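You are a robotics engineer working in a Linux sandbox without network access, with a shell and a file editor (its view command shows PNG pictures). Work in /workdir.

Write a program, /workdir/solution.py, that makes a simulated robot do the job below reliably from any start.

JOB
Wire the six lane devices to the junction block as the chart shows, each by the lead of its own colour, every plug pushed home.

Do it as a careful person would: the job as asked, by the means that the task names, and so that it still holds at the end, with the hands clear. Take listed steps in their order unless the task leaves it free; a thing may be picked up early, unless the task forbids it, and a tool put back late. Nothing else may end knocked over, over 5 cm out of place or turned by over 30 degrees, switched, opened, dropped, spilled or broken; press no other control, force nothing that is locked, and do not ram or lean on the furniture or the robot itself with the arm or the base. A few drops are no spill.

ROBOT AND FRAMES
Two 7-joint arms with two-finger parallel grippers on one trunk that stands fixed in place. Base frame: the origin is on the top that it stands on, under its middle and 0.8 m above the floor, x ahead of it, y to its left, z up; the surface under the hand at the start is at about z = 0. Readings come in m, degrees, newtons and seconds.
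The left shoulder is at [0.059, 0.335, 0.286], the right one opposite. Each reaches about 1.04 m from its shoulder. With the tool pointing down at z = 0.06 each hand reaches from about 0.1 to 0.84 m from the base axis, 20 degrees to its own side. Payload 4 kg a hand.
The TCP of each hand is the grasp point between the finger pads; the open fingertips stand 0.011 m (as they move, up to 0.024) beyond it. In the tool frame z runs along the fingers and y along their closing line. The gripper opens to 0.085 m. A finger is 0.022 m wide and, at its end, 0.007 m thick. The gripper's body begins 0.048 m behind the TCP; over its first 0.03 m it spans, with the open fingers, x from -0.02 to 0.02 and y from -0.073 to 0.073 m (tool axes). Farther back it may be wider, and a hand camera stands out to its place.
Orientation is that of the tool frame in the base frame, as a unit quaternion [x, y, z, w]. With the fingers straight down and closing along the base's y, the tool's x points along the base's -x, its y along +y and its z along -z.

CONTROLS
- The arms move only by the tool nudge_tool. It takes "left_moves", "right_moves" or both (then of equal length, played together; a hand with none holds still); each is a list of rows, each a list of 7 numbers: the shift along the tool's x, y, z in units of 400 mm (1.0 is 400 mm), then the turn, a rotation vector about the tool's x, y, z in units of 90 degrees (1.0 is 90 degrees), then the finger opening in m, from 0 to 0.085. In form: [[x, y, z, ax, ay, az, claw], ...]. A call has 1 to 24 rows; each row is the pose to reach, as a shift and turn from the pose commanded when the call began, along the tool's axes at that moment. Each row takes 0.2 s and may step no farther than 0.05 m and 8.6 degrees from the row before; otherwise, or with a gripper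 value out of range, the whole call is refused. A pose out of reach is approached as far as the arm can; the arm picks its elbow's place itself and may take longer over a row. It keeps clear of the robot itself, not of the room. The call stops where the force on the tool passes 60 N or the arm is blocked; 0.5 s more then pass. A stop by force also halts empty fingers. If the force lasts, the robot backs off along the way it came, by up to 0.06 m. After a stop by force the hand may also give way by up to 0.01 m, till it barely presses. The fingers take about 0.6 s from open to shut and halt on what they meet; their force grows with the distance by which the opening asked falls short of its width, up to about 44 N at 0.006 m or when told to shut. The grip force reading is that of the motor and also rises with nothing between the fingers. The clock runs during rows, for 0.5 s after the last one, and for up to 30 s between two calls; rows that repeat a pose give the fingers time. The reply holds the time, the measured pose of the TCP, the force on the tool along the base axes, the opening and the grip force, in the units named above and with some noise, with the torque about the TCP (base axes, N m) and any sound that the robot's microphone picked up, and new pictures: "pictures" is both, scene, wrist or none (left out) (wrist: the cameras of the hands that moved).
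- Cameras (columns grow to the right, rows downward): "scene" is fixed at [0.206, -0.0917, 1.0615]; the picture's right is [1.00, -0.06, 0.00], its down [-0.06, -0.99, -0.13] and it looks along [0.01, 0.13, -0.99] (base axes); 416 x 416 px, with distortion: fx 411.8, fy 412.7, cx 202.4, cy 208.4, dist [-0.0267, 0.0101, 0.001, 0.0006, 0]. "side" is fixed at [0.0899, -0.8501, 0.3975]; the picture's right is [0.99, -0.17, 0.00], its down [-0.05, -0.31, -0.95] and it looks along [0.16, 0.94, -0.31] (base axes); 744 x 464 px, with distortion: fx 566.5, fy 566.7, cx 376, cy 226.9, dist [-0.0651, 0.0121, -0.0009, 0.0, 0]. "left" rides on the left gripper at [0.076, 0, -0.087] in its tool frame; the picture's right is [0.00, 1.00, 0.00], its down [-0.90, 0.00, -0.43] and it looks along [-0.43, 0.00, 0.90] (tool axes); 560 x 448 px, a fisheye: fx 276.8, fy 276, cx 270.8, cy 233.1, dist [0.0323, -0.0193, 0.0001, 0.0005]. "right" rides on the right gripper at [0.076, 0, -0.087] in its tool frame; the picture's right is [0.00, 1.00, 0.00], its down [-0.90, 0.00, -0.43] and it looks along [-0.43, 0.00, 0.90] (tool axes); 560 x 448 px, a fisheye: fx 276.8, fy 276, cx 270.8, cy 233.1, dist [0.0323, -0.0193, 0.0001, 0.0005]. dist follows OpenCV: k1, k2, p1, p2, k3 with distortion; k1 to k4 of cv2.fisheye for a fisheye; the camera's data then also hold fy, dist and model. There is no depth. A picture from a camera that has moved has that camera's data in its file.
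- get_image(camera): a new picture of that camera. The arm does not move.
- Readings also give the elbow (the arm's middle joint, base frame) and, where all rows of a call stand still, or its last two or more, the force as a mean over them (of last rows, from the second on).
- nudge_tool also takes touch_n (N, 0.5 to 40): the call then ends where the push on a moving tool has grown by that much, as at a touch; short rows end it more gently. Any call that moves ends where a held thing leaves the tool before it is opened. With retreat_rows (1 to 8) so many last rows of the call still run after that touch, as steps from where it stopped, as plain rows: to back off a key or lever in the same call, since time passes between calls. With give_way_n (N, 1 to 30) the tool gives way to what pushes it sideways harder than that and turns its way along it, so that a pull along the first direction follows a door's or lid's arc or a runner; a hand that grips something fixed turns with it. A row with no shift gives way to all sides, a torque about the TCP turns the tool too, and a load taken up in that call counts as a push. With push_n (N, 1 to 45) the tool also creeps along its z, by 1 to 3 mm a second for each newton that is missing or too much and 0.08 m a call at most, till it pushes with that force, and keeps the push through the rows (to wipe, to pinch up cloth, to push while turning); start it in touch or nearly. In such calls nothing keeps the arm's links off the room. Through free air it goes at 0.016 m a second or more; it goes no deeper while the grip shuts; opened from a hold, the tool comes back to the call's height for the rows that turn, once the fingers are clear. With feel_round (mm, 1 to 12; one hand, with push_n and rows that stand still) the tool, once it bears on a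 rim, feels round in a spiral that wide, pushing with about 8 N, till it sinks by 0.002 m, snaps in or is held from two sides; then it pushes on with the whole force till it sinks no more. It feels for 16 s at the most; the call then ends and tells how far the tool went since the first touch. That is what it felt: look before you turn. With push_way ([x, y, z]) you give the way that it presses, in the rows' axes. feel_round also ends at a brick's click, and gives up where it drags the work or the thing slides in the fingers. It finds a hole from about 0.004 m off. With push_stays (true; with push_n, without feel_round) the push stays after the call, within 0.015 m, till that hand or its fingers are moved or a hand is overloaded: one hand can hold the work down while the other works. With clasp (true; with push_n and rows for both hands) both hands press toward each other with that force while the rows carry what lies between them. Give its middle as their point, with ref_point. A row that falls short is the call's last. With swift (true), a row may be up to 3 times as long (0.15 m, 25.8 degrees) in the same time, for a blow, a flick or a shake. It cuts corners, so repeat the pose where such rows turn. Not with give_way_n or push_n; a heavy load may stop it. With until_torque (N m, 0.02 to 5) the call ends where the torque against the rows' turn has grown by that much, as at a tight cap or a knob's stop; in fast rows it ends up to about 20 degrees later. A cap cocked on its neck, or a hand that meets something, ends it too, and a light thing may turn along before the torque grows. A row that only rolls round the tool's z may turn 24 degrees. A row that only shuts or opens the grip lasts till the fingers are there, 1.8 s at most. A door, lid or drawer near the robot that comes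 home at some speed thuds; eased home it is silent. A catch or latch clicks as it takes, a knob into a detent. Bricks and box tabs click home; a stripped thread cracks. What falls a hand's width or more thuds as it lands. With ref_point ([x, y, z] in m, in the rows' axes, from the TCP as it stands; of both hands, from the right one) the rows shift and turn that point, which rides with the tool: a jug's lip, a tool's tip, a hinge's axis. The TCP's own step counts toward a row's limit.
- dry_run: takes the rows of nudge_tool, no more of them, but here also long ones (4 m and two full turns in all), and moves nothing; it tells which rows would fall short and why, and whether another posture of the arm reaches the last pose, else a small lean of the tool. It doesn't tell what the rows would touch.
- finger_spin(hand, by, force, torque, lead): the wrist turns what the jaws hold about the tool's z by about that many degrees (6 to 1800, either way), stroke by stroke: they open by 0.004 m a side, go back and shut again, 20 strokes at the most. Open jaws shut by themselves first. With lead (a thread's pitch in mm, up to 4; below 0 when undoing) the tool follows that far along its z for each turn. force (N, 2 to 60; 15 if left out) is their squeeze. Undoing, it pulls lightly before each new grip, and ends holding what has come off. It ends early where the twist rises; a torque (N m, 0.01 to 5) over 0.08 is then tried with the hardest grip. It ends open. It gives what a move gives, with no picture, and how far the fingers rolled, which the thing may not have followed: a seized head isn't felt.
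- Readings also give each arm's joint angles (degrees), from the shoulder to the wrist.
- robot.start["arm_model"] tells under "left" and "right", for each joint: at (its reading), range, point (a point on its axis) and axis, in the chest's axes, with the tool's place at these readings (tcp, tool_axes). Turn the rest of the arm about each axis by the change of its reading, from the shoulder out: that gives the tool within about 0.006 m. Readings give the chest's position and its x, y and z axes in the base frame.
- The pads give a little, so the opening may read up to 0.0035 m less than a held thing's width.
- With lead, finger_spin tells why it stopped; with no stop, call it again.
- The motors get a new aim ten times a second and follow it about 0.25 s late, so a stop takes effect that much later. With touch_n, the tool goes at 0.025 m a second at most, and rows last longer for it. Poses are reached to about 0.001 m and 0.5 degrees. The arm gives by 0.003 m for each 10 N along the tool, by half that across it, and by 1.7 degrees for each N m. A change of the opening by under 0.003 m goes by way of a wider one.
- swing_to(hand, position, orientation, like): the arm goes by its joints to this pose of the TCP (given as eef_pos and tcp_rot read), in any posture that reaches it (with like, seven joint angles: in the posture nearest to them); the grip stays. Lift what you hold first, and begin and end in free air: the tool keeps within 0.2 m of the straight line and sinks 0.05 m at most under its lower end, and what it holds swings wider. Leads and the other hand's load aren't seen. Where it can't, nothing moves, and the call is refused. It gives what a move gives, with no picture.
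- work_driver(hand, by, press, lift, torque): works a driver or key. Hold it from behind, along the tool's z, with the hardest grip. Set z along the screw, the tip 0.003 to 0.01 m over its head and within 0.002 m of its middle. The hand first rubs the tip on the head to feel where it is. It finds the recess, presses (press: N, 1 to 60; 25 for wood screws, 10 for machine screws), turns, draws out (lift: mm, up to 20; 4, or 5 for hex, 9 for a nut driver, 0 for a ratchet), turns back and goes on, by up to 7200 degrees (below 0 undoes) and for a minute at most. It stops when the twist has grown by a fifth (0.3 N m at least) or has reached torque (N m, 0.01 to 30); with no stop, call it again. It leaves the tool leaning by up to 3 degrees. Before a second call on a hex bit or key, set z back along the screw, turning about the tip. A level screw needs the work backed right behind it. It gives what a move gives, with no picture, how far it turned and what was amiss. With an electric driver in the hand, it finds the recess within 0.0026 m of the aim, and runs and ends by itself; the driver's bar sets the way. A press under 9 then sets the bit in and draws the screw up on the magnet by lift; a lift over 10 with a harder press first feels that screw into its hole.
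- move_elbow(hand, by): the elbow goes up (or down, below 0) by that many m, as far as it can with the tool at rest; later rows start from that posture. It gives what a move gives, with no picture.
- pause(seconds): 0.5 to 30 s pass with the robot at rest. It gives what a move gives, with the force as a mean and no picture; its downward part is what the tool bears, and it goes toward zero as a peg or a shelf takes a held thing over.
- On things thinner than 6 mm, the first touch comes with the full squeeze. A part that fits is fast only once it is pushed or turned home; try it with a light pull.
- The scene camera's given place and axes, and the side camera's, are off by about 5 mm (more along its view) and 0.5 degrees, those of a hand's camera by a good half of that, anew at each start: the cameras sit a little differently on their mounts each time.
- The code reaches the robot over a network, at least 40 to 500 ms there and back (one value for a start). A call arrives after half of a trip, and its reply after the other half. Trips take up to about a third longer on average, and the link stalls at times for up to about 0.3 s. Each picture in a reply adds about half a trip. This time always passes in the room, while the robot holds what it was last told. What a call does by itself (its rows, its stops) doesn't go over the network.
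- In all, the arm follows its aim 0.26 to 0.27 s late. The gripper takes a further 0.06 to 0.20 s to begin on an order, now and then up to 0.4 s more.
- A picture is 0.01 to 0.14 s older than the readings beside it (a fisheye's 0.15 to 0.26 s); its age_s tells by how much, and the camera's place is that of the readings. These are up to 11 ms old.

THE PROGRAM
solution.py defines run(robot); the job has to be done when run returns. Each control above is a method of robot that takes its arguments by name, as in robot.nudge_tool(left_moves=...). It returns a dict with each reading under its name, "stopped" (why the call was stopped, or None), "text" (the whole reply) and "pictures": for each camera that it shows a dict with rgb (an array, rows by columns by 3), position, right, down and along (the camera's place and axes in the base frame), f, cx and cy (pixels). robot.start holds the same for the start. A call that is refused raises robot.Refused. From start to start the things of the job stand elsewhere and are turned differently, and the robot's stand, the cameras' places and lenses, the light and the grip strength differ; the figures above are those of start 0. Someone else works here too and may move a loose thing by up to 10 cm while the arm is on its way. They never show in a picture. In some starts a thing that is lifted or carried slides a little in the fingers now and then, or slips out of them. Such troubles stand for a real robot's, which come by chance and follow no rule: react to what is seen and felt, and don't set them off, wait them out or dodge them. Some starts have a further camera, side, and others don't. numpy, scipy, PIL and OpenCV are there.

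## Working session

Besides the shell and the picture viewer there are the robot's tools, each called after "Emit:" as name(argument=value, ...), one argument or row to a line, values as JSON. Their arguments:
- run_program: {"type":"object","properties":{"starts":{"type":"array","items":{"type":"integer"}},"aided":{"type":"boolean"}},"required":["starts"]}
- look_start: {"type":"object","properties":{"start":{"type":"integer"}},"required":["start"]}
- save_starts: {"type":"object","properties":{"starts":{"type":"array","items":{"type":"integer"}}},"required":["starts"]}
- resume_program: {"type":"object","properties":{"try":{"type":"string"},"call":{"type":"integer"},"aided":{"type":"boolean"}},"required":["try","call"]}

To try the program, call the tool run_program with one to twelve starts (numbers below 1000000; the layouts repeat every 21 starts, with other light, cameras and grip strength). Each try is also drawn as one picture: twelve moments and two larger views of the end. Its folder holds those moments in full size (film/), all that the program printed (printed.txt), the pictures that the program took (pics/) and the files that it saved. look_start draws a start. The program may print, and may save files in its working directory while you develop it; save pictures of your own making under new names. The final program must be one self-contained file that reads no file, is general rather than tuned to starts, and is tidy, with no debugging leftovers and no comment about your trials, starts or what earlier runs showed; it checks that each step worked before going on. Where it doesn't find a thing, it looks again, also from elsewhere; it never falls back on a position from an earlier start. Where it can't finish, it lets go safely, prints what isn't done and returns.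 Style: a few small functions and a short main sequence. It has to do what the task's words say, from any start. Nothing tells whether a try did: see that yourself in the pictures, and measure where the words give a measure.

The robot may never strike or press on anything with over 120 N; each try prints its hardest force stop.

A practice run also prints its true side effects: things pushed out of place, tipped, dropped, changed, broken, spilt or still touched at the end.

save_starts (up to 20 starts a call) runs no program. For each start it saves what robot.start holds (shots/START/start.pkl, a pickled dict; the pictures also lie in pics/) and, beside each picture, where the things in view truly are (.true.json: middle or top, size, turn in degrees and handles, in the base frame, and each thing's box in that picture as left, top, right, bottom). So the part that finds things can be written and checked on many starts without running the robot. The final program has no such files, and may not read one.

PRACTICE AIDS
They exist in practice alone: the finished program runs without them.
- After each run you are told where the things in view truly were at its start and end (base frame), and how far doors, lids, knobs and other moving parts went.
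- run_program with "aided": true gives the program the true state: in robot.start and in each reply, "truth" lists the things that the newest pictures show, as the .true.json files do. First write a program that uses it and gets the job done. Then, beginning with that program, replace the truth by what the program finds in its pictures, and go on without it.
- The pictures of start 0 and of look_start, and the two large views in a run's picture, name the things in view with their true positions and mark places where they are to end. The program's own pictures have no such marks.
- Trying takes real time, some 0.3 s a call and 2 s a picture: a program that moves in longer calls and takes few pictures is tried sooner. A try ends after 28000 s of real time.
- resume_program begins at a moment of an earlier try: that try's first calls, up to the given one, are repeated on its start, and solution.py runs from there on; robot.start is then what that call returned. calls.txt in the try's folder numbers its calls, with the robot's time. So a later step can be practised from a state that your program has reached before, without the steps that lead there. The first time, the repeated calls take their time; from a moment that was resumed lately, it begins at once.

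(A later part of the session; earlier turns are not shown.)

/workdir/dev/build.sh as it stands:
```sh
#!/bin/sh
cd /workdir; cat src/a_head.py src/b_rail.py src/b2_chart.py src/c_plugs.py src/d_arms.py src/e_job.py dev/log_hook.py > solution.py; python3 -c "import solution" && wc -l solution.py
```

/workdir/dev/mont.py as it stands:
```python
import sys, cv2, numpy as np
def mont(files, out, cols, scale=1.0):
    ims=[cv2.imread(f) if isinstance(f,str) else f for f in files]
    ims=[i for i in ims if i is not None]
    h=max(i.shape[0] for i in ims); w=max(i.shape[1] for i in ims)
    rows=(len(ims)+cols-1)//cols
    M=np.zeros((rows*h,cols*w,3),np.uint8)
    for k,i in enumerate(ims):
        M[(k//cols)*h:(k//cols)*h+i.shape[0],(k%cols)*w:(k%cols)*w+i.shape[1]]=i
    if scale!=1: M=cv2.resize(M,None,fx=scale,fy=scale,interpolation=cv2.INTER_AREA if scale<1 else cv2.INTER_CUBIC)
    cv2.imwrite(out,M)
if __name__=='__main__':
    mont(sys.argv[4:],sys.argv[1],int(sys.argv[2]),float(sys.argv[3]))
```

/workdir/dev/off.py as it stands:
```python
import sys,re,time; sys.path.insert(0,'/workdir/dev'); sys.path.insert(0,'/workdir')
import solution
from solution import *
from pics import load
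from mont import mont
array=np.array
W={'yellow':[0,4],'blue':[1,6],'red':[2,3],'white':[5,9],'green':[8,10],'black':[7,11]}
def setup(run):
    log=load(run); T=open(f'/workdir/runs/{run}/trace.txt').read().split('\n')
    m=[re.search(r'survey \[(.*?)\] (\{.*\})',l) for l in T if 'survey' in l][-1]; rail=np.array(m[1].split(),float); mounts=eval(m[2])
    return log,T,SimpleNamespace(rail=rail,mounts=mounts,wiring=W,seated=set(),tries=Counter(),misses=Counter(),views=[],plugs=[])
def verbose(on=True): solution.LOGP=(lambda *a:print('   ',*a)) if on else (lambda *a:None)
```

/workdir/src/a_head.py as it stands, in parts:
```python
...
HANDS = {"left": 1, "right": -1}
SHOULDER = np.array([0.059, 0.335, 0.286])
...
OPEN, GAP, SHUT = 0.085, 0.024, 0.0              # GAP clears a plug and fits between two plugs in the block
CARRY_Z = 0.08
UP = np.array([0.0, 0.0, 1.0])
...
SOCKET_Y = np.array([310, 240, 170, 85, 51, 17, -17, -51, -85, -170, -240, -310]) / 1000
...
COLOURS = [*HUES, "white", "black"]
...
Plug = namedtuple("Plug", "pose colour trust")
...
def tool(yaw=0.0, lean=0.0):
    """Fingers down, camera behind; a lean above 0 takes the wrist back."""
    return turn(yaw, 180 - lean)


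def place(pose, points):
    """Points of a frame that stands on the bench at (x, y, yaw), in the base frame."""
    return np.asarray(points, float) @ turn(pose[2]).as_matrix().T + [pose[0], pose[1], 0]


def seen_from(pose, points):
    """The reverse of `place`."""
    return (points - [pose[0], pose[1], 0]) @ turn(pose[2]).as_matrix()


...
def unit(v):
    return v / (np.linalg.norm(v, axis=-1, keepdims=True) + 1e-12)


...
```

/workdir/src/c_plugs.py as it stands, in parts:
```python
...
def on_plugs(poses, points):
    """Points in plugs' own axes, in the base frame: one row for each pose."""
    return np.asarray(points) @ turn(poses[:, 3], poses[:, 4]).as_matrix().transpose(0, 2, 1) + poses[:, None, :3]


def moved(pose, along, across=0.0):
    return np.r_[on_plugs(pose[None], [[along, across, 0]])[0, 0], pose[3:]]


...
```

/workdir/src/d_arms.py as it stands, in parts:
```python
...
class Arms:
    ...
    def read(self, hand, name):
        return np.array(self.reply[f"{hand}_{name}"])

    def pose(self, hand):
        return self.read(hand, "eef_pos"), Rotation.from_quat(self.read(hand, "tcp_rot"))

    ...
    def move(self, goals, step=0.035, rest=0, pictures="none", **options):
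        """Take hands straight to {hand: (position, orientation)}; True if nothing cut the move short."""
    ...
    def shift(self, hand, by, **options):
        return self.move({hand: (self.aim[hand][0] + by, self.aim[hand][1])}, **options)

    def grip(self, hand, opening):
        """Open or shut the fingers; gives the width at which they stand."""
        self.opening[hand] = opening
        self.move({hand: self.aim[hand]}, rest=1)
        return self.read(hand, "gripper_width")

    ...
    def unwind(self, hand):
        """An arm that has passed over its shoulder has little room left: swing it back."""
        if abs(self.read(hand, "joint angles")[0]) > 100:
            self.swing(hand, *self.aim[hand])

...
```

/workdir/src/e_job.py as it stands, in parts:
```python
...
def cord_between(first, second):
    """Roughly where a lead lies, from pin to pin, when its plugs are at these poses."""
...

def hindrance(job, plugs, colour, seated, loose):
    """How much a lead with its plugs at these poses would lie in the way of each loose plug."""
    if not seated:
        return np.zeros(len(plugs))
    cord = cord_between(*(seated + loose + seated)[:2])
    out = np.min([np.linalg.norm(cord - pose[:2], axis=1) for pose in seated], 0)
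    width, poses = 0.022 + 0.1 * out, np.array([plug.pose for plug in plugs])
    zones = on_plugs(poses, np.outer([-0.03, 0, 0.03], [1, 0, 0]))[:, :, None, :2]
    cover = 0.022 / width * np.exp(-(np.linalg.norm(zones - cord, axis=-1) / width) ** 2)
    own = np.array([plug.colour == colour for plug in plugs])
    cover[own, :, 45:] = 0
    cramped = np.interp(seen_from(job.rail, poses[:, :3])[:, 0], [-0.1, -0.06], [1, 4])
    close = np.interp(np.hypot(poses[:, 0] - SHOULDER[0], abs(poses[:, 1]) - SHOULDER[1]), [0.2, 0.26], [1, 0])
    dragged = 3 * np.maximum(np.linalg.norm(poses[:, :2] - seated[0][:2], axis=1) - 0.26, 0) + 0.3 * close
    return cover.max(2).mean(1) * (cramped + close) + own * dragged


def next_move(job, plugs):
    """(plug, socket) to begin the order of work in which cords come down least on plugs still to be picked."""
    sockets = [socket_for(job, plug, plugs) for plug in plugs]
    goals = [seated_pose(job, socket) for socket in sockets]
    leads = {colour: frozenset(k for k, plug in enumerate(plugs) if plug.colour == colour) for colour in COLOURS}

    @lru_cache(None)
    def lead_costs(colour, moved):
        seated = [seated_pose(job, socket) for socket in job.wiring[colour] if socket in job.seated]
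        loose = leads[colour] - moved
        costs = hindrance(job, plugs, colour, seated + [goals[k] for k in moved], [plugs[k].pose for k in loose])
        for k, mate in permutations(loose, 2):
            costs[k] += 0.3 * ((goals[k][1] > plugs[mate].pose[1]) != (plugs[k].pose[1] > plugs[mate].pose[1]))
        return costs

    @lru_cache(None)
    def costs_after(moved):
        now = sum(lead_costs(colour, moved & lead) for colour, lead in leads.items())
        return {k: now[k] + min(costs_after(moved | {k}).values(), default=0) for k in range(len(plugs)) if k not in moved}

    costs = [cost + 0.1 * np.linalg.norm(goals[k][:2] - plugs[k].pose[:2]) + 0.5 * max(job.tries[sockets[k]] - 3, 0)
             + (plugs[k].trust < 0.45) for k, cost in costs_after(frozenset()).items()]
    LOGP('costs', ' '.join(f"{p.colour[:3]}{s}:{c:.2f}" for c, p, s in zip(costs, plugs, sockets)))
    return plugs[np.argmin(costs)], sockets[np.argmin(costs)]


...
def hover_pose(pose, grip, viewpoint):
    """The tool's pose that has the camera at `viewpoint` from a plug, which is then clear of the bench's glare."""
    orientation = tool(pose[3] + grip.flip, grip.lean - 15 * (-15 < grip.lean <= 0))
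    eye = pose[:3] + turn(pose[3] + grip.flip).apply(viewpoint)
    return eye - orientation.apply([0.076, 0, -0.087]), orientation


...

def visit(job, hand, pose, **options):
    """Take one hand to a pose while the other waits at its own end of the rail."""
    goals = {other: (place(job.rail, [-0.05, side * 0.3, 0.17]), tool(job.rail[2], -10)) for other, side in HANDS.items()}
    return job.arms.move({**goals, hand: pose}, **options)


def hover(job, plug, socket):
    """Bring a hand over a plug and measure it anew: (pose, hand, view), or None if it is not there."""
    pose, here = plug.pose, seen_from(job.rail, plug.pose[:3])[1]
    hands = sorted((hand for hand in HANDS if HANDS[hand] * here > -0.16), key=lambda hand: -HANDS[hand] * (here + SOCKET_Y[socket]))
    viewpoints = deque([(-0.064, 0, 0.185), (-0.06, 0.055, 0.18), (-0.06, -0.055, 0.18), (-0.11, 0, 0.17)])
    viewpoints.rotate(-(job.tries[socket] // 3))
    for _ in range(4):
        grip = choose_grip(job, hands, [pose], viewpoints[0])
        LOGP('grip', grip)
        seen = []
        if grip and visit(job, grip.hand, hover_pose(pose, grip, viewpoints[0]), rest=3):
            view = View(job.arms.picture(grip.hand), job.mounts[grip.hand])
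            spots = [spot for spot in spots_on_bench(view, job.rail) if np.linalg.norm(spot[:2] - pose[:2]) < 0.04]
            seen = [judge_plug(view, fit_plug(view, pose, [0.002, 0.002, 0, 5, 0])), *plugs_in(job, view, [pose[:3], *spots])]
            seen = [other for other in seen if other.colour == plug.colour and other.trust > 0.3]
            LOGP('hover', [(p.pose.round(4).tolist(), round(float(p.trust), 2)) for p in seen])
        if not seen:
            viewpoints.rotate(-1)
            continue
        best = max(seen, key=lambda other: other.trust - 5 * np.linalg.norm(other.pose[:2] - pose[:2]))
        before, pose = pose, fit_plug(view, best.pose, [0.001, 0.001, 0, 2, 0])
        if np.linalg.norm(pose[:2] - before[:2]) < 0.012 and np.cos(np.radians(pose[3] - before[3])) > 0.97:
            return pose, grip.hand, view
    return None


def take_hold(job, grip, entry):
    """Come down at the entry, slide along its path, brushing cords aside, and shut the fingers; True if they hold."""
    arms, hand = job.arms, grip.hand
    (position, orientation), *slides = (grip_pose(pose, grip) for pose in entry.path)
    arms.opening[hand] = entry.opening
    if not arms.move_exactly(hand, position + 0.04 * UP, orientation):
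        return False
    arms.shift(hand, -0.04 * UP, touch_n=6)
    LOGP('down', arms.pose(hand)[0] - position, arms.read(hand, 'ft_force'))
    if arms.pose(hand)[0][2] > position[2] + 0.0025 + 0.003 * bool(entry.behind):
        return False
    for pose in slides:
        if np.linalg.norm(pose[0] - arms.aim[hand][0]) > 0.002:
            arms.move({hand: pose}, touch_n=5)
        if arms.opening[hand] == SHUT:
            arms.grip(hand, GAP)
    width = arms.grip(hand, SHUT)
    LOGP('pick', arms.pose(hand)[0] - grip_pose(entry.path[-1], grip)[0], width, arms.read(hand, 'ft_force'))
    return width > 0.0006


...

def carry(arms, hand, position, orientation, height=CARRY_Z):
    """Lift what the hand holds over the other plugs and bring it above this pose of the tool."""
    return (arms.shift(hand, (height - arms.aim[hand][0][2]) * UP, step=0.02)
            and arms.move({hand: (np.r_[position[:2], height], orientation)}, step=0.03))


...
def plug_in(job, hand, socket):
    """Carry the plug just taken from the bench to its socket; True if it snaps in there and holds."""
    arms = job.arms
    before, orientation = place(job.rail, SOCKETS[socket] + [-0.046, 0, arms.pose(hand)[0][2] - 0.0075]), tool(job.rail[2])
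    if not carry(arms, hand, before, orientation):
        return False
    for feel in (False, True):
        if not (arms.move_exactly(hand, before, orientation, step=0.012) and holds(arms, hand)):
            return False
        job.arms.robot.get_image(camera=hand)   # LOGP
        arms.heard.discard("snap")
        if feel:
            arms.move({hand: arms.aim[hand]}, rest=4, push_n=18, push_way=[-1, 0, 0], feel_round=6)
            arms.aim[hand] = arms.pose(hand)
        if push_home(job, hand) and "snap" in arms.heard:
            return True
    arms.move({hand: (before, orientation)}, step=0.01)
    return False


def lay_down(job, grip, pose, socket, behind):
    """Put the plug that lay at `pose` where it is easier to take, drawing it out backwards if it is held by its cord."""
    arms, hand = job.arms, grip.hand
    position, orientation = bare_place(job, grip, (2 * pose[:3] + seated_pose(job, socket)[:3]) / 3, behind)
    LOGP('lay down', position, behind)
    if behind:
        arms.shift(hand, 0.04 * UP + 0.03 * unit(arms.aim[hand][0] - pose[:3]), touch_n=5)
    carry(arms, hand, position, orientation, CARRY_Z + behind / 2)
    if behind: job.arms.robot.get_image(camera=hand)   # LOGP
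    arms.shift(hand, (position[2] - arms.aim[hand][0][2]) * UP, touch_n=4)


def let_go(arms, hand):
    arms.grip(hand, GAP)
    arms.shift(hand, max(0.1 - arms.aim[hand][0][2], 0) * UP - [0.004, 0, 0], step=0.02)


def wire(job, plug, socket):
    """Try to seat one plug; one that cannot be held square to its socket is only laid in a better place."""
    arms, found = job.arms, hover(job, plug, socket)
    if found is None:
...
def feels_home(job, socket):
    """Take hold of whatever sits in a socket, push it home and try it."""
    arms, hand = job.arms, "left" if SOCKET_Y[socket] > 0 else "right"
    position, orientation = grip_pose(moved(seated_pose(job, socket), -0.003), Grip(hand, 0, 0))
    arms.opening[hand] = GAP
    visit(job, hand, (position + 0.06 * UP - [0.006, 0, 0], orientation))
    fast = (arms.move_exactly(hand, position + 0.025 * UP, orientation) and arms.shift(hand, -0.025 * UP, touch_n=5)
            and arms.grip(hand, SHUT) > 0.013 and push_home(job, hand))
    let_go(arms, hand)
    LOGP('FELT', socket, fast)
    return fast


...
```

View /tmp/m1.png

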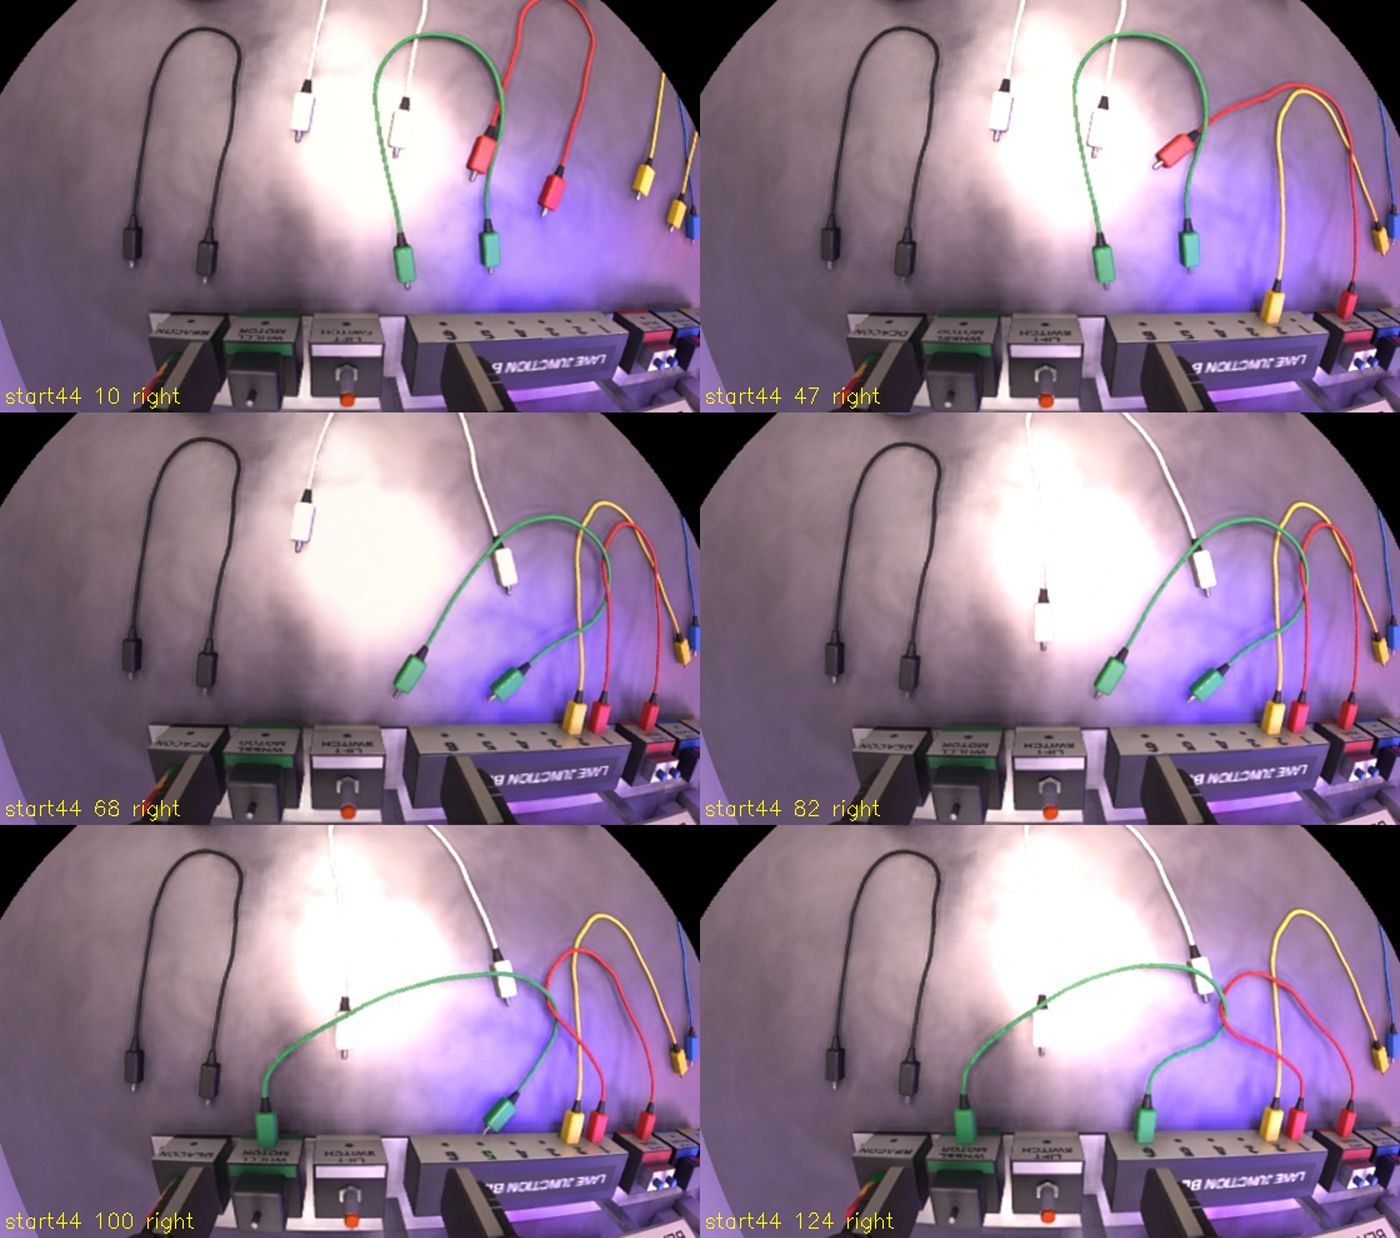

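```bash
cd /workdir && cp -r src src_v3 && python3 - <<'E'
s=open('src/e_job.py').read()
def rep(a,b):
    global s
    assert s.count(a)==1,(s.count(a),a)
    s=s.replace(a,b)
i=s.index('def hindrance('); j=s.index('def next_move(')
s=s[:i]+'''def hindrance(job, plugs, colour, cord, seated):
    """How much a lead's cord, coming down from its seated plugs, would lie in the way of each loose plug."""
    out = np.min([np.linalg.norm(cord - pose[:2], axis=1) for pose in seated], 0)
    width, poses = 0.022 + 0.1 * out, np.array([plug.pose for plug in plugs])
    zones = on_plugs(poses, np.outer([-0.03, 0, 0.03], [1, 0, 0]))[:, :, None, :2]
    cover = 0.022 / width * np.exp(-(np.linalg.norm(zones - cord, axis=-1) / width) ** 2)
    own = np.array([plug.colour == colour for plug in plugs])
    cover[own, :, 45:] = 0
    cramped = np.interp(seen_from(job.rail, poses[:, :3])[:, 0], [-0.1, -0.06], [1, 4])
    close = np.interp(np.hypot(poses[:, 0] - SHOULDER[0], abs(poses[:, 1]) - SHOULDER[1]), [0.2, 0.26], [1, 0])
    dragged = 3 * np.maximum(np.linalg.norm(poses[:, :2] - seated[0][:2], axis=1) - 0.26, 0) + 0.3 * close
    return cover.max(2).mean(1) * (cramped + close) + own * dragged


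def hooking(job, plug, goal, colour, cord):
    """Lifting a plug out of another lead's loop hooks the two together: the worse, the farther apart they belong."""
    inside = np.clip(cv2.pointPolygonTest(np.float32(cord), plug.pose[:2].tolist(), True) / 0.02 + 0.7, 0, 1)
    way = np.linspace(plug.pose, moved(goal, -0.03), 30)[:, None, :2]
    crosses = np.clip(2 - np.linalg.norm(way - cord, axis=-1).min() / 0.012, 0, 1)
    mine, other = SOCKET_Y[job.wiring[plug.colour]], SOCKET_Y[job.wiring[colour]]
    return (plug.colour != colour) * inside * crosses * (0.2 + 7 * max(mine[1] - other[0], other[1] - mine[0], 0))


'''+s[j:]
rep('''        loose = leads[colour] - moved
        costs = hindrance(job, plugs, colour, seated + [goals[k] for k in moved], [plugs[k].pose for k in loose])
''','''        seated, loose = seated + [goals[k] for k in done], leads[colour] - done
        ends, costs = seated + [plugs[k].pose for k in loose], np.zeros(len(plugs))
        if ends:
            cord = cord_between(ends[0], ends[-1])
            costs += [hooking(job, plug, goal, colour, cord) for plug, goal in zip(plugs, goals)]
        if seated:
            costs += hindrance(job, plugs, colour, cord, seated)
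''')
rep('def lead_costs(colour, moved):','def lead_costs(colour, done):')
rep('''    def costs_after(moved):
        now = sum(lead_costs(colour, moved & lead) for colour, lead in leads.items())
        return {k: now[k] + min(costs_after(moved | {k}).values(), default=0) for k in range(len(plugs)) if k not in moved}''',
'''    def costs_after(done):
        now = sum(lead_costs(colour, done & lead) for colour, lead in leads.items())
        return {k: now[k] + min(costs_after(done | {k}).values(), default=0) for k in range(len(plugs)) if k not in done}''')
rep('''def visit(job, hand, pose, **options):
    """Take one hand to a pose while the other waits at its own end of the rail."""
    goals = {other: (place(job.rail, [-0.05, side * 0.3, 0.17]), tool(job.rail[2], -10)) for other, side in HANDS.items()}
    return job.arms.move({**goals, hand: pose}, **options)
''','''def visit(job, goals, **options):
    """Take a hand to its goal; a hand without one waits at its own end of the rail."""
    waiting = {hand: (place(job.rail, [-0.05, side * 0.3, 0.17]), tool(job.rail[2], -10)) for hand, side in HANDS.items()}
    return job.arms.move({**waiting, **goals}, **options)
''')
rep("visit(job, grip.hand, hover_pose(pose, grip, viewpoints[0]), rest=3)","visit(job, {grip.hand: hover_pose(pose, grip, viewpoints[0])}, rest=3)")
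rep("visit(job, hand, (position + 0.06 * UP - [0.006, 0, 0], orientation))","visit(job, {hand: (position + 0.06 * UP - [0.006, 0, 0], orientation)})")
rep('''    viewpoints.rotate(-(job.tries[socket] // 3))
''','''    viewpoints.rotate(-(job.tries[socket] // 3))
    visit(job, {})
    for hand in hands:
        job.arms.unwind(hand)
''')
rep('''def carry(arms, hand, position, orientation, height=CARRY_Z):
    """Lift what the hand holds over the other plugs and bring it above this pose of the tool."""
    return (arms.shift(hand, (height - arms.aim[hand][0][2]) * UP, step=0.02)
            and arms.move({hand: (np.r_[position[:2], height], orientation)}, step=0.03))
''','''def carry(arms, hand, position, orientation, height=CARRY_Z, pull=6):
    """Lift what the hand holds over the other plugs and bring it above this pose; False if a cord holds it back."""
    return (arms.shift(hand, (height - arms.aim[hand][0][2]) * UP, touch_n=pull)
            and arms.move({hand: (np.r_[position[:2], height], orientation)}, touch_n=pull))
''')
rep("    if not carry(arms, hand, before, orientation):","    if not carry(arms, hand, before, orientation, pull=min(5 + job.tries[socket], 15)):")
rep('''    if behind:
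        arms.shift(hand, 0.04 * UP + 0.03 * unit(arms.aim[hand][0] - pose[:3]), touch_n=5)
    carry(arms, hand, position, orientation, CARRY_Z + behind / 2)
''','''    if not behind or arms.shift(hand, 0.04 * UP + 0.03 * unit(arms.aim[hand][0] - pose[:3]), touch_n=5):
        carry(arms, hand, position, orientation, CARRY_Z + behind / 2)
''')
rep('''def let_go(arms, hand):
    arms.grip(hand, GAP)
    arms.shift(hand, max(0.1 - arms.aim[hand][0][2], 0) * UP - [0.004, 0, 0], step=0.02)
''','''def let_go(arms, hand):
    """Open the fingers and rise, giving slack to any cord that hangs on them."""
    arms.grip(hand, GAP)
    for _ in range(5):
        if arms.shift(hand, max(0.11 - arms.aim[hand][0][2], 0.01) * UP - [0.004, 0, 0], touch_n=3):
            break
        arms.shift(hand, 0.02 * unit(arms.read(hand, "ft_force") * [1, 1, 0]), touch_n=3)
''')
rep('''        if np.linalg.norm(pose[0] - arms.aim[hand][0]) > 0.002:
            arms.move({hand: pose}, touch_n=5)
''','''        if np.linalg.norm(pose[0] - arms.aim[hand][0]) > 0.002:
            arms.move({hand: pose}, touch_n=5)
        if np.linalg.norm(pose[0] - arms.aim[hand][0]) > 0.02:
            arms.move({hand: (position, orientation)}, touch_n=5)
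            return False
''')
open('src/e_job.py','w').write(s)
E
sh dev/build.sh; cat > /tmp/order.py <<'E'
import sys; sys.path.insert(0,'/workdir/dev')
from off import *
verbose(False)
for run in sys.argv[1:]:
    T=open(f'/workdir/runs/{run}/trace.txt').read().split('\n')
    m=[re.search(r'survey \[(.*?)\] (\{.*\})',l) for l in T if 'survey' in l][-1]; rail=np.array(m[1].split(),float)
    job=SimpleNamespace(rail=rail,wiring=W,seated=set(),tries=Counter())
    l=[l for l in T[:[i for i,l in enumerate(T) if '>>>' in l][0]] if ' plugs ' in l][-1]
    plugs=[Plug(np.array([int(x)/1000,int(y)/1000,0.008,int(a),0]),[k for k in COLOURS if k[:3]==c][0],0.7) for c,x,y,a in re.findall(r'(\w\w\w)\((-?\d+),(-?\d+),(-?\d+)\)',l)]
    out=[]; t=time.time()
    while plugs:
        p,s=next_move(job,plugs); out.append(f'{p.colour[:3]}{s}'); job.seated.add(s); plugs=[q for q in plugs if q is not p]
    print(run,*out,round(time.time()-t,1)); print('   was     ',*[''.join((l.split()[-2][:3],l.split()[-1])) for l in T if '>>>' in l][:16])
E
python3 /tmp/order.py 013_start44 013_start47 013_start52 011_start45 011_start48 011_start49
```

```text
953 solution.py
013_start44 whi9 gre10 gre8 yel4 red2 blu6 yel0 red3 blu1 whi5 bla7 bla11 1.6
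   was      yel4 red2 red3 whi9 gre10 gre8 whi9 whi5 whi5 blu6 yel0 blu1 blu6 blu1 red3 bla7
013_start47 whi9 bla11 gre10 gre8 yel0 red2 red3 blu6 yel4 blu1 whi5 bla7 1.6
   was      red2 red3 whi9 bla11 gre10 gre8 yel4 whi5 bla7 whi9 blu6 blu1 yel0 yel0
013_start52 red2 red3 whi5 whi9 gre10 gre8 blu6 yel4 blu1 yel0 bla7 bla11 1.7
   was      red2 red3 whi5 whi9 gre10 gre8 blu6 yel4 blu1 yel0 bla7 bla11
011_start45 red2 red3 yel4 whi5 whi9 gre10 gre8 bla7 bla11 blu6 yel0 blu1 1.7
   was      red2 red3 yel4 whi5 whi9 gre10 gre8 bla7 bla11 blu6 blu1 yel0
011_start48 gre8 yel4 red2 blu6 blu1 yel0 red3 whi5 whi9 gre10 bla7 bla11 1.6
   was      yel4 yel0 red2 red3 gre8 whi5 whi9 gre10 bla7 bla11 blu6 blu1
011_start49 whi9 gre10 gre8 yel4 red2 blu6 blu1 yel0 red3 whi5 bla7 bla11 1.6
   was      whi9 yel4 red2 red3 gre10 gre8 whi5 bla7 bla11 blu6 blu1 yel0 yel0
```

Emit:
run_program(
  starts=[65,54,55,56,57,58,59,60,61,62],
)

```text
start 65: the program ran to its end; ended at 776 s after 331 calls; force stops 0; side effects: none; picture: runs/014_start65/film.png
truly, at the start (base frame, m): yellow lead middle [0.146, 0.186, 0.005]; yellow plug middle [0.276, 0.183, 0.008], turned -108.0 degrees; yellow plug middle [0.247, 0.109, 0.008], turned -110.0 degrees; blue lead middle [0.156, 0.238, 0.003]; blue plug middle [0.263, 0.307, 0.008], turned -77.0 degrees; blue plug middle [0.286, 0.23, 0.008], turned -74.0 degrees; red lead middle [0.15, -0.019, 0.003]; red plug middle [0.278, -0.021, 0.008], turned -109.0 degrees; red plug middle [0.252, -0.096, 0.008], turned -109.0 degrees; white lead middle [0.109, -0.187, 0.003]; white plug middle [0.236, -0.168, 0.008], turned -99.0 degrees; white plug middle [0.223, -0.246, 0.008], turned -99.0 degrees; green lead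 middle [0.224, -0.134, 0.006]; green plug middle [0.335, -0.081, 0.008], turned -79.0 degrees; green plug middle [0.35, -0.16, 0.008], turned -79.0 degrees; black lead middle [0.217, -0.349, 0.003]
truly, at the end (base frame, m): yellow lead middle [0.279, 0.139, 0.013]; yellow plug middle [0.383, 0.27, 0.03], turned -90.0 degrees; yellow plug middle [0.383, 0.011, 0.03], turned -90.0 degrees; blue lead middle [0.278, 0.073, 0.017]; blue plug middle [0.382, 0.2, 0.03], turned -90.0 degrees; blue plug middle [0.383, -0.057, 0.03], turned -90.0 degrees; red lead middle [0.262, 0.09, 0.013]; red plug middle [0.383, 0.13, 0.03], turned -90.0 degrees; red plug middle [0.383, 0.045, 0.03], turned -90.0 degrees; white lead middle [0.269, -0.122, 0.012]; white plug middle [0.382, -0.023, 0.03], turned -91.0 degrees; white plug middle [0.382, -0.21, 0.03], turned -91.0 degrees; green lead middle [0.303, -0.144, 0.017]; green plug middle [0.382, -0.126, 0.03], turned -89.0 degrees; green plug middle [0.382, -0.279, 0.03], turned -92.0 degrees; black lead middle [0.279, -0.221, 0.014]
END 12 15
All six leads are wired as the chart shows.
real time 1006 cpu 170

start 54: the program ran to its end; ended at 645 s after 267 calls; force stops 0; side effects: none; picture: runs/014_start54/film.png
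truly, at the start (base frame, m): yellow lead middle [0.206, 0.104, 0.008]; yellow plug middle [0.33, 0.089, 0.008], turned -115.0 degrees; yellow plug middle [0.296, 0.016, 0.008], turned -115.0 degrees; blue lead middle [0.119, 0.145, 0.003]; blue plug middle [0.247, 0.134, 0.008], turned -113.0 degrees; blue plug middle [0.216, 0.06, 0.008], turned -113.0 degrees; red lead middle [0.213, -0.09, 0.003]; red plug middle [0.332, -0.041, 0.008], turned -86.0 degrees; red plug middle [0.337, -0.121, 0.008], turned -86.0 degrees; white lead middle [0.185, -0.242, 0.003]; white plug middle [0.307, -0.207, 0.008], turned -91.0 degrees; white plug middle [0.306, -0.287, 0.008], turned -91.0 degrees; green lead middle [0.2, -0.203, 0.004]; green plug middle [0.319, -0.162, 0.008], turned -89.0 degrees; green plug middle [0.325, -0.242, 0.008], turned -90.0 degrees; black lead middle [0.21, -0.365, 0.003]
truly, at the end (base frame, m): yellow lead middle [0.281, 0.029, 0.019]; yellow plug middle [0.383, 0.17, 0.03], turned -89.0 degrees; yellow plug middle [0.383, -0.089, 0.03], turned -91.0 degrees; blue lead middle [0.282, -0.016, 0.016]; blue plug middle [0.383, 0.1, 0.03], turned -90.0 degrees; blue plug middle [0.383, -0.157, 0.03], turned -91.0 degrees; red lead middle [0.262, -0.011, 0.014]; red plug middle [0.383, 0.03, 0.03], turned -90.0 degrees; red plug middle [0.382, -0.054, 0.03], turned -92.0 degrees; white lead middle [0.268, -0.218, 0.013]; white plug middle [0.383, -0.123, 0.03], turned -91.0 degrees; white plug middle [0.383, -0.31, 0.03], turned -90.0 degrees; green lead middle [0.265, -0.302, 0.014]; green plug middle [0.382, -0.226, 0.03], turned -89.0 degrees; green plug middle [0.382, -0.38, 0.03], turned -90.0 degrees; black lead middle [0.279, -0.321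, 0.017]
END 12 12
All six leads are wired as the chart shows.
real time 837 cpu 136

start 55: the program ran to its end; ended at 590 s after 275 calls; force stops 0; side effects: none; picture: runs/014_start55/film.png
truly, at the start (base frame, m): yellow lead middle [0.253, 0.075, 0.003]; yellow plug middle [0.37, 0.128, 0.008], turned -84.0 degrees; yellow plug middle [0.379, 0.049, 0.008], turned -84.0 degrees; blue lead middle [0.205, 0.288, 0.003]; blue plug middle [0.328, 0.253, 0.008], turned -124.0 degrees; blue plug middle [0.284, 0.186, 0.008], turned -124.0 degrees; red lead middle [0.207, -0.044, 0.003]; red plug middle [0.323, 0.012, 0.008], turned -83.0 degrees; red plug middle [0.334, -0.068, 0.008], turned -83.0 degrees; white lead middle [0.152, -0.179, 0.004]; white plug middle [0.281, -0.161, 0.008], turned -99.0 degrees; white plug middle [0.264, -0.24, 0.008], turned -100.0 degrees; green lead middle [0.269, -0.161, 0.003]; green plug middle [0.39, -0.119, 0.008], turned -89.0 degrees; green plug middle [0.392, -0.199, 0.008], turned -89.0 degrees; black lead middle [0.22, -0.412, 0.003]
truly, at the end (base frame, m): yellow lead middle [0.332, 0.088, 0.014]; yellow plug middle [0.433, 0.22, 0.03], turned -90.0 degrees; yellow plug middle [0.433, -0.039, 0.03], turned -91.0 degrees; blue lead middle [0.329, 0.029, 0.016]; blue plug middle [0.433, 0.15, 0.031], turned -90.0 degrees; blue plug middle [0.432, -0.107, 0.03], turned -91.0 degrees; red lead middle [0.312, 0.036, 0.015]; red plug middle [0.433, 0.08, 0.03], turned -90.0 degrees; red plug middle [0.433, -0.005, 0.03], turned -90.0 degrees; white lead middle [0.318, -0.165, 0.012]; white plug middle [0.433, -0.073, 0.03], turned -91.0 degrees; white plug middle [0.432, -0.26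, 0.03], turned -91.0 degrees; green lead middle [0.315, -0.252, 0.014]; green plug middle [0.432, -0.175, 0.03], turned -90.0 degrees; green plug middle [0.432, -0.33, 0.03], turned -90.0 degrees; black lead middle [0.328, -0.27, 0.016]
END 12 13
All six leads are wired as the chart shows.
real time 800 cpu 133

start 56: the program ran to its end; ended at 588 s after 277 calls; force stops 0; side effects: none; picture: runs/014_start56/film.png
truly, at the start (base frame, m): yellow lead middle [0.295, 0.144, 0.009]; yellow plug middle [0.396, 0.184, 0.008], turned -73.0 degrees; yellow plug middle [0.42, 0.107, 0.008], turned -73.0 degrees; blue lead middle [0.206, 0.226, 0.004]; blue plug middle [0.334, 0.235, 0.008], turned -104.0 degrees; blue plug middle [0.315, 0.157, 0.008], turned -105.0 degrees; red lead middle [0.268, 0.027, 0.003]; red plug middle [0.391, 0.063, 0.008], turned -92.0 degrees; red plug middle [0.389, -0.017, 0.008], turned -92.0 degrees; white lead middle [0.315, -0.266, 0.003]; white plug middle [0.415, -0.185, 0.008], turned -68.0 degrees; white plug middle [0.444, -0.26, 0.008], turned -68.0 degrees; green lead middle [0.304, -0.092, 0.003]; green plug middle [0.427, -0.058, 0.008], turned -93.0 degrees; green plug middle [0.424, -0.138, 0.008], turned -93.0 degrees; black lead middle [0.244, -0.429, 0.003]
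truly, at the end (base frame, m): yellow lead middle [0.383, 0.152, 0.018]; yellow plug middle [0.482, 0.27, 0.03], turned -89.0 degrees; yellow plug middle [0.482, 0.012, 0.03], turned -92.0 degrees; blue lead middle [0.378, 0.069, 0.018]; blue plug middle [0.483, 0.2, 0.03], turned -90.0 degrees; blue plug middle [0.483, -0.057, 0.03], turned -91.0 degrees; red lead middle [0.362, 0.088, 0.013]; red plug middle [0.483, 0.13, 0.03], turned -90.0 degrees; red plug middle [0.483, 0.045, 0.03], turned -90.0 degrees; white lead middle [0.368, -0.117, 0.014]; white plug middle [0.483, -0.023, 0.03], turned -91.0 degrees; white plug middle [0.483, -0.21, 0.03], turned -90.0 degrees; green lead middle [0.365, -0.201, 0.013]; green plug middle [0.483, -0.126, 0.03], turned -88.0 degrees; green plug middle [0.482, -0.28, 0.03], turned -90.0 degrees; black lead middle [0.378, -0.221, 0.018]
END 12 12
All six leads are wired as the chart shows.
real time 773 cpu 116

start 57: the program ran to its end; ended at 615 s after 258 calls; force stops 0; side effects: none; picture: runs/014_start57/film.png
truly, at the start (base frame, m): yellow lead middle [0.214, 0.165, 0.004]; yellow plug middle [0.342, 0.158, 0.008], turned -112.0 degrees; yellow plug middle [0.313, 0.083, 0.008], turned -110.0 degrees; blue lead middle [0.253, 0.398, 0.003]; blue plug middle [0.373, 0.352, 0.008], turned -129.0 degrees; blue plug middle [0.322, 0.29, 0.008], turned -129.0 degrees; red lead middle [0.294, 0.084, 0.003]; red plug middle [0.42, 0.105, 0.008], turned -98.0 degrees; red plug middle [0.409, 0.026, 0.008], turned -98.0 degrees; white lead middle [0.315, -0.19, 0.003]; white plug middle [0.433, -0.14, 0.008], turned -85.0 degrees; white plug middle [0.441, -0.22, 0.008], turned -85.0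 degrees; green lead middle [0.267, -0.062, 0.003]; green plug middle [0.39, -0.024, 0.008], turned -91.0 degrees; green plug middle [0.389, -0.104, 0.008], turned -91.0 degrees; black lead middle [0.23, -0.338, 0.003]
truly, at the end (base frame, m): yellow lead middle [0.381, 0.179, 0.015]; yellow plug middle [0.483, 0.32, 0.03], turned -89.0 degrees; yellow plug middle [0.483, 0.061, 0.03], turned -91.0 degrees; blue lead middle [0.381, 0.135, 0.018]; blue plug middle [0.483, 0.25, 0.03], turned -90.0 degrees; blue plug middle [0.483, -0.007, 0.03], turned -90.0 degrees; red lead middle [0.363, 0.133, 0.013]; red plug middle [0.483, 0.18, 0.03], turned -90.0 degrees; red plug middle [0.482, 0.095, 0.031], turned -90.0 degrees; white lead middle [0.373, -0.086, 0.014]; white plug middle [0.482, 0.028, 0.03], turned -92.0 degrees; white plug middle [0.483, -0.16, 0.03], turned -90.0 degrees; green lead middle [0.369, -0.133, 0.014]; green plug middle [0.483, -0.075, 0.03], turned -90.0 degrees; green plug middle [0.483, -0.23, 0.03], turned -91.0 degrees; black lead middle [0.378, -0.172, 0.018]
END 12 12
All six leads are wired as the chart shows.
real time 793 cpu 131

start 58: the program ran to its end; ended at 592 s after 251 calls; force stops 0; side effects: none; picture: runs/014_start58/film.png
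truly, at the start (base frame, m): yellow lead middle [0.229, 0.062, 0.004]; yellow plug middle [0.346, 0.119, 0.008], turned -85.0 degrees; yellow plug middle [0.353, 0.038, 0.008], turned -81.0 degrees; blue lead middle [0.227, 0.317, 0.003]; blue plug middle [0.356, 0.323, 0.008], turned -105.0 degrees; blue plug middle [0.335, 0.246, 0.008], turned -105.0 degrees; red lead middle [0.313, 0.006, 0.004]; red plug middle [0.423, 0.057, 0.008], turned -88.0 degrees; red plug middle [0.445, -0.021, 0.008], turned -89.0 degrees; white lead middle [0.32, -0.259, 0.003]; white plug middle [0.429, -0.195, 0.008], turned -79.0 degrees; white plug middle [0.451, -0.272, 0.008], turned -78.0 degrees; green lead middle [0.325, -0.016, 0.003]; green plug middle [0.453, 0.015, 0.008], turned -94.0 degrees; green plug middle [0.44, -0.064, 0.008], turned -94.0 degrees; black lead middle [0.314, -0.317, 0.005]
truly, at the end (base frame, m): yellow lead middle [0.387, 0.128, 0.015]; yellow plug middle [0.483, 0.27, 0.03], turned -89.0 degrees; yellow plug middle [0.482, 0.011, 0.03], turned -91.0 degrees; blue lead middle [0.379, 0.076, 0.015]; blue plug middle [0.483, 0.2, 0.03], turned -90.0 degrees; blue plug middle [0.483, -0.057, 0.03], turned -90.0 degrees; red lead middle [0.404, 0.019, 0.016]; red plug middle [0.483, 0.13, 0.03], turned -89.0 degrees; red plug middle [0.483, 0.044, 0.03], turned -88.0 degrees; white lead middle [0.368, -0.115, 0.012]; white plug middle [0.483, -0.023, 0.03], turned -91.0 degrees; white plug middle [0.482, -0.21, 0.03], turned -91.0 degrees; green lead middle [0.412, -0.153, 0.02]; green plug middle [0.483, -0.126, 0.03], turned -88.0 degrees; green plug middle [0.482, -0.279, 0.03], turned -93.0 degrees; black lead middle [0.378, -0.222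, 0.015]
END 12 12
All six leads are wired as the chart shows.
real time 844 cpu 134

start 59: the program ran to its end; ended at 741 s after 270 calls; force stops 0; side effects: none; picture: runs/014_start59/film.png
truly, at the start (base frame, m): yellow lead middle [0.239, 0.089, 0.003]; yellow plug middle [0.355, 0.144, 0.008], turned -83.0 degrees; yellow plug middle [0.365, 0.064, 0.008], turned -83.0 degrees; blue lead middle [0.22, 0.21, 0.003]; blue plug middle [0.32, 0.291, 0.008], turned -69.0 degrees; blue plug middle [0.349, 0.216, 0.008], turned -69.0 degrees; red lead middle [0.276, -0.035, 0.003]; red plug middle [0.397, 0.01, 0.008], turned -87.0 degrees; red plug middle [0.399, -0.07, 0.008], turned -87.0 degrees; white lead middle [0.268, -0.257, 0.003]; white plug middle [0.393, -0.231, 0.008], turned -96.0 degrees; white plug middle [0.385, -0.311, 0.008], turned -96.0 degrees; green lead middle [0.211, -0.098, 0.004]; green plug middle [0.332, -0.053, 0.008], turned -88.0 degrees; green plug middle [0.333, -0.133, 0.008], turned -89.0 degrees; black lead middle [0.208, -0.301, 0.004]
truly, at the end (base frame, m): yellow lead middle [0.328, 0.086, 0.014]; yellow plug middle [0.432, 0.219, 0.03], turned -87.0 degrees; yellow plug middle [0.433, -0.038, 0.03], turned -91.0 degrees; blue lead middle [0.363, 0.016, 0.026]; blue plug middle [0.433, 0.15, 0.03], turned -89.0 degrees; blue plug middle [0.433, -0.107, 0.03], turned -90.0 degrees; red lead middle [0.318, 0.011, 0.012]; red plug middle [0.433, 0.08, 0.03], turned -90.0 degrees; red plug middle [0.433, -0.005, 0.03], turned -90.0 degrees; white lead middle [0.318, -0.171, 0.012]; white plug middle [0.433, -0.073, 0.03], turned -90.0 degrees; white plug middle [0.433, -0.26, 0.03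], turned -90.0 degrees; green lead middle [0.305, -0.194, 0.011]; green plug middle [0.359, -0.025, 0.008], turned -75.0 degrees; green plug middle [0.433, -0.33, 0.03], turned -90.0 degrees; black lead middle [0.329, -0.271, 0.014]
END 11 12
Not done: the green lead(s).
real time 990 cpu 174

start 60: the program ran to its end; ended at 677 s after 284 calls; force stops 0; side effects: none; picture: runs/014_start60/film.png
truly, at the start (base frame, m): yellow lead middle [0.22, 0.066, 0.005]; yellow plug middle [0.331, 0.13, 0.008], turned -77.0 degrees; yellow plug middle [0.349, 0.052, 0.008], turned -79.0 degrees; blue lead middle [0.234, 0.302, 0.003]; blue plug middle [0.362, 0.295, 0.008], turned -111.0 degrees; blue plug middle [0.333, 0.221, 0.008], turned -111.0 degrees; red lead middle [0.244, 0.004, 0.003]; red plug middle [0.372, 0.003, 0.008], turned -109.0 degrees; red plug middle [0.347, -0.073, 0.008], turned -108.0 degrees; white lead middle [0.24, -0.265, 0.003]; white plug middle [0.366, -0.241, 0.008], turned -97.0 degrees; white plug middle [0.356, -0.321, 0.008], turned -97.0 degrees; green lead middle [0.258, -0.175, 0.003]; green plug middle [0.375, -0.123, 0.008], turned -84.0 degrees; green plug middle [0.384, -0.202, 0.008], turned -84.0 degrees; black lead middle [0.235, -0.4, 0.003]
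truly, at the end (base frame, m): yellow lead middle [0.329, 0.088, 0.013]; yellow plug middle [0.433, 0.22, 0.03], turned -90.0 degrees; yellow plug middle [0.433, -0.039, 0.03], turned -90.0 degrees; blue lead middle [0.364, 0.016, 0.025]; blue plug middle [0.433, 0.149, 0.03], turned -88.0 degrees; blue plug middle [0.432, -0.107, 0.03], turned -90.0 degrees; red lead middle [0.312, 0.036, 0.012]; red plug middle [0.432, 0.081, 0.03], turned -93.0 degrees; red plug middle [0.432, -0.005, 0.03], turned -90.0 degrees; white lead middle [0.323, -0.189, 0.013]; white plug middle [0.432, -0.073, 0.029], turned -89.0 degrees; white plug middle [0.432, -0.26, 0.03], turned -90.0 degrees; green lead middle [0.319, -0.233, 0.013]; green plug middle [0.433, -0.175, 0.03], turned -90.0 degrees; green plug middle [0.432, -0.33, 0.03], turned -91.0 degrees; black lead middle [0.328, -0.27, 0.018]
END 12 12
All six leads are wired as the chart shows.
real time 914 cpu 156

start 61: the program ran to its end; ended at 562 s after 265 calls; force stops 0; side effects: none; picture: runs/014_start61/film.png
truly, at the start (base frame, m): yellow lead middle [0.152, 0.072, 0.004]; yellow plug middle [0.271, 0.138, 0.008], turned -74.0 degrees; yellow plug middle [0.27, 0.063, 0.008], turned -71.0 degrees; blue lead middle [0.195, 0.193, 0.003]; blue plug middle [0.297, 0.27, 0.008], turned -70.0 degrees; blue plug middle [0.324, 0.195, 0.008], turned -69.0 degrees; red lead middle [0.223, 0.044, 0.003]; red plug middle [0.328, 0.11, 0.008], turned -79.0 degrees; red plug middle [0.356, 0.033, 0.008], turned -79.0 degrees; white lead middle [0.11, -0.075, 0.003]; white plug middle [0.238, -0.063, 0.008], turned -103.0 degrees; white plug middle [0.22, -0.142, 0.008], turned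 -103.0 degrees; green lead middle [0.229, -0.082, 0.003]; green plug middle [0.337, -0.013, 0.008], turned -75.0 degrees; green plug middle [0.358, -0.091, 0.008], turned -75.0 degrees; black lead middle [0.187, -0.237, 0.003]
truly, at the end (base frame, m): yellow lead middle [0.281, 0.184, 0.015]; yellow plug middle [0.383, 0.319, 0.03], turned -89.0 degrees; yellow plug middle [0.383, 0.062, 0.03], turned -92.0 degrees; blue lead middle [0.283, 0.139, 0.016]; blue plug middle [0.383, 0.25, 0.03], turned -90.0 degrees; blue plug middle [0.383, -0.007, 0.03], turned -91.0 degrees; red lead middle [0.275, 0.166, 0.013]; red plug middle [0.383, 0.18, 0.03], turned -90.0 degrees; red plug middle [0.383, 0.095, 0.03], turned -92.0 degrees; white lead middle [0.27, -0.082, 0.014]; white plug middle [0.383, 0.027, 0.03], turned -90.0 degrees; white plug middle [0.382, -0.16, 0.03], turned -90.0 degrees; green lead middle [0.269, -0.132, 0.018]; green plug middle [0.382, -0.075, 0.03], turned -90.0 degrees; green plug middle [0.383, -0.23, 0.03], turned -91.0 degrees; black lead middle [0.279, -0.17, 0.017]
END 12 12
All six leads are wired as the chart shows.
real time 800 cpu 115

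start 62: the program ran to its end; ended at 731 s after 302 calls; force stops 0; side effects: none; picture: runs/014_start62/film.png
truly, at the start (base frame, m): yellow lead middle [0.279, 0.129, 0.003]; yellow plug middle [0.406, 0.146, 0.008], turned -100.0 degrees; yellow plug middle [0.392, 0.067, 0.008], turned -100.0 degrees; blue lead middle [0.281, 0.289, 0.003]; blue plug middle [0.406, 0.318, 0.008], turned -95.0 degrees; blue plug middle [0.399, 0.238, 0.008], turned -95.0 degrees; red lead middle [0.233, -0.052, 0.003]; red plug middle [0.34, 0.02, 0.008], turned -74.0 degrees; red plug middle [0.362, -0.057, 0.008], turned -74.0 degrees; white lead middle [0.173, -0.228, 0.003]; white plug middle [0.289, -0.175, 0.008], turned -82.0 degrees; white plug middle [0.299, -0.255, 0.008], turned -84.0 degrees; green lead middle [0.258, -0.148, 0.004]; green plug middle [0.377, -0.096, 0.008], turned -89.0 degrees; green plug middle [0.379, -0.176, 0.008], turned -89.0 degrees; black lead middle [0.202, -0.337, 0.003]
truly, at the end (base frame, m): yellow lead middle [0.333, 0.076, 0.016]; yellow plug middle [0.431, 0.22, 0.03], turned -90.0 degrees; yellow plug middle [0.433, -0.039, 0.03], turned -91.0 degrees; blue lead middle [0.329, 0.031, 0.016]; blue plug middle [0.433, 0.15, 0.03], turned -90.0 degrees; blue plug middle [0.433, -0.107, 0.03], turned -91.0 degrees; red lead middle [0.312, 0.039, 0.011]; red plug middle [0.432, 0.08, 0.03], turned -90.0 degrees; red plug middle [0.432, -0.005, 0.03], turned -91.0 degrees; white lead middle [0.318, -0.168, 0.012]; white plug middle [0.432, -0.073, 0.029], turned -91.0 degrees; white plug middle [0.432, -0.26, 0.029], turned -90.0 degrees; green lead middle [0.316, -0.261, 0.012]; green plug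 middle [0.432, -0.175, 0.029], turned -90.0 degrees; green plug middle [0.432, -0.33, 0.029], turned -90.0 degrees; black lead middle [0.328, -0.27, 0.015]
END 12 13
All six leads are wired as the chart shows.
real time 1014 cpu 209
```

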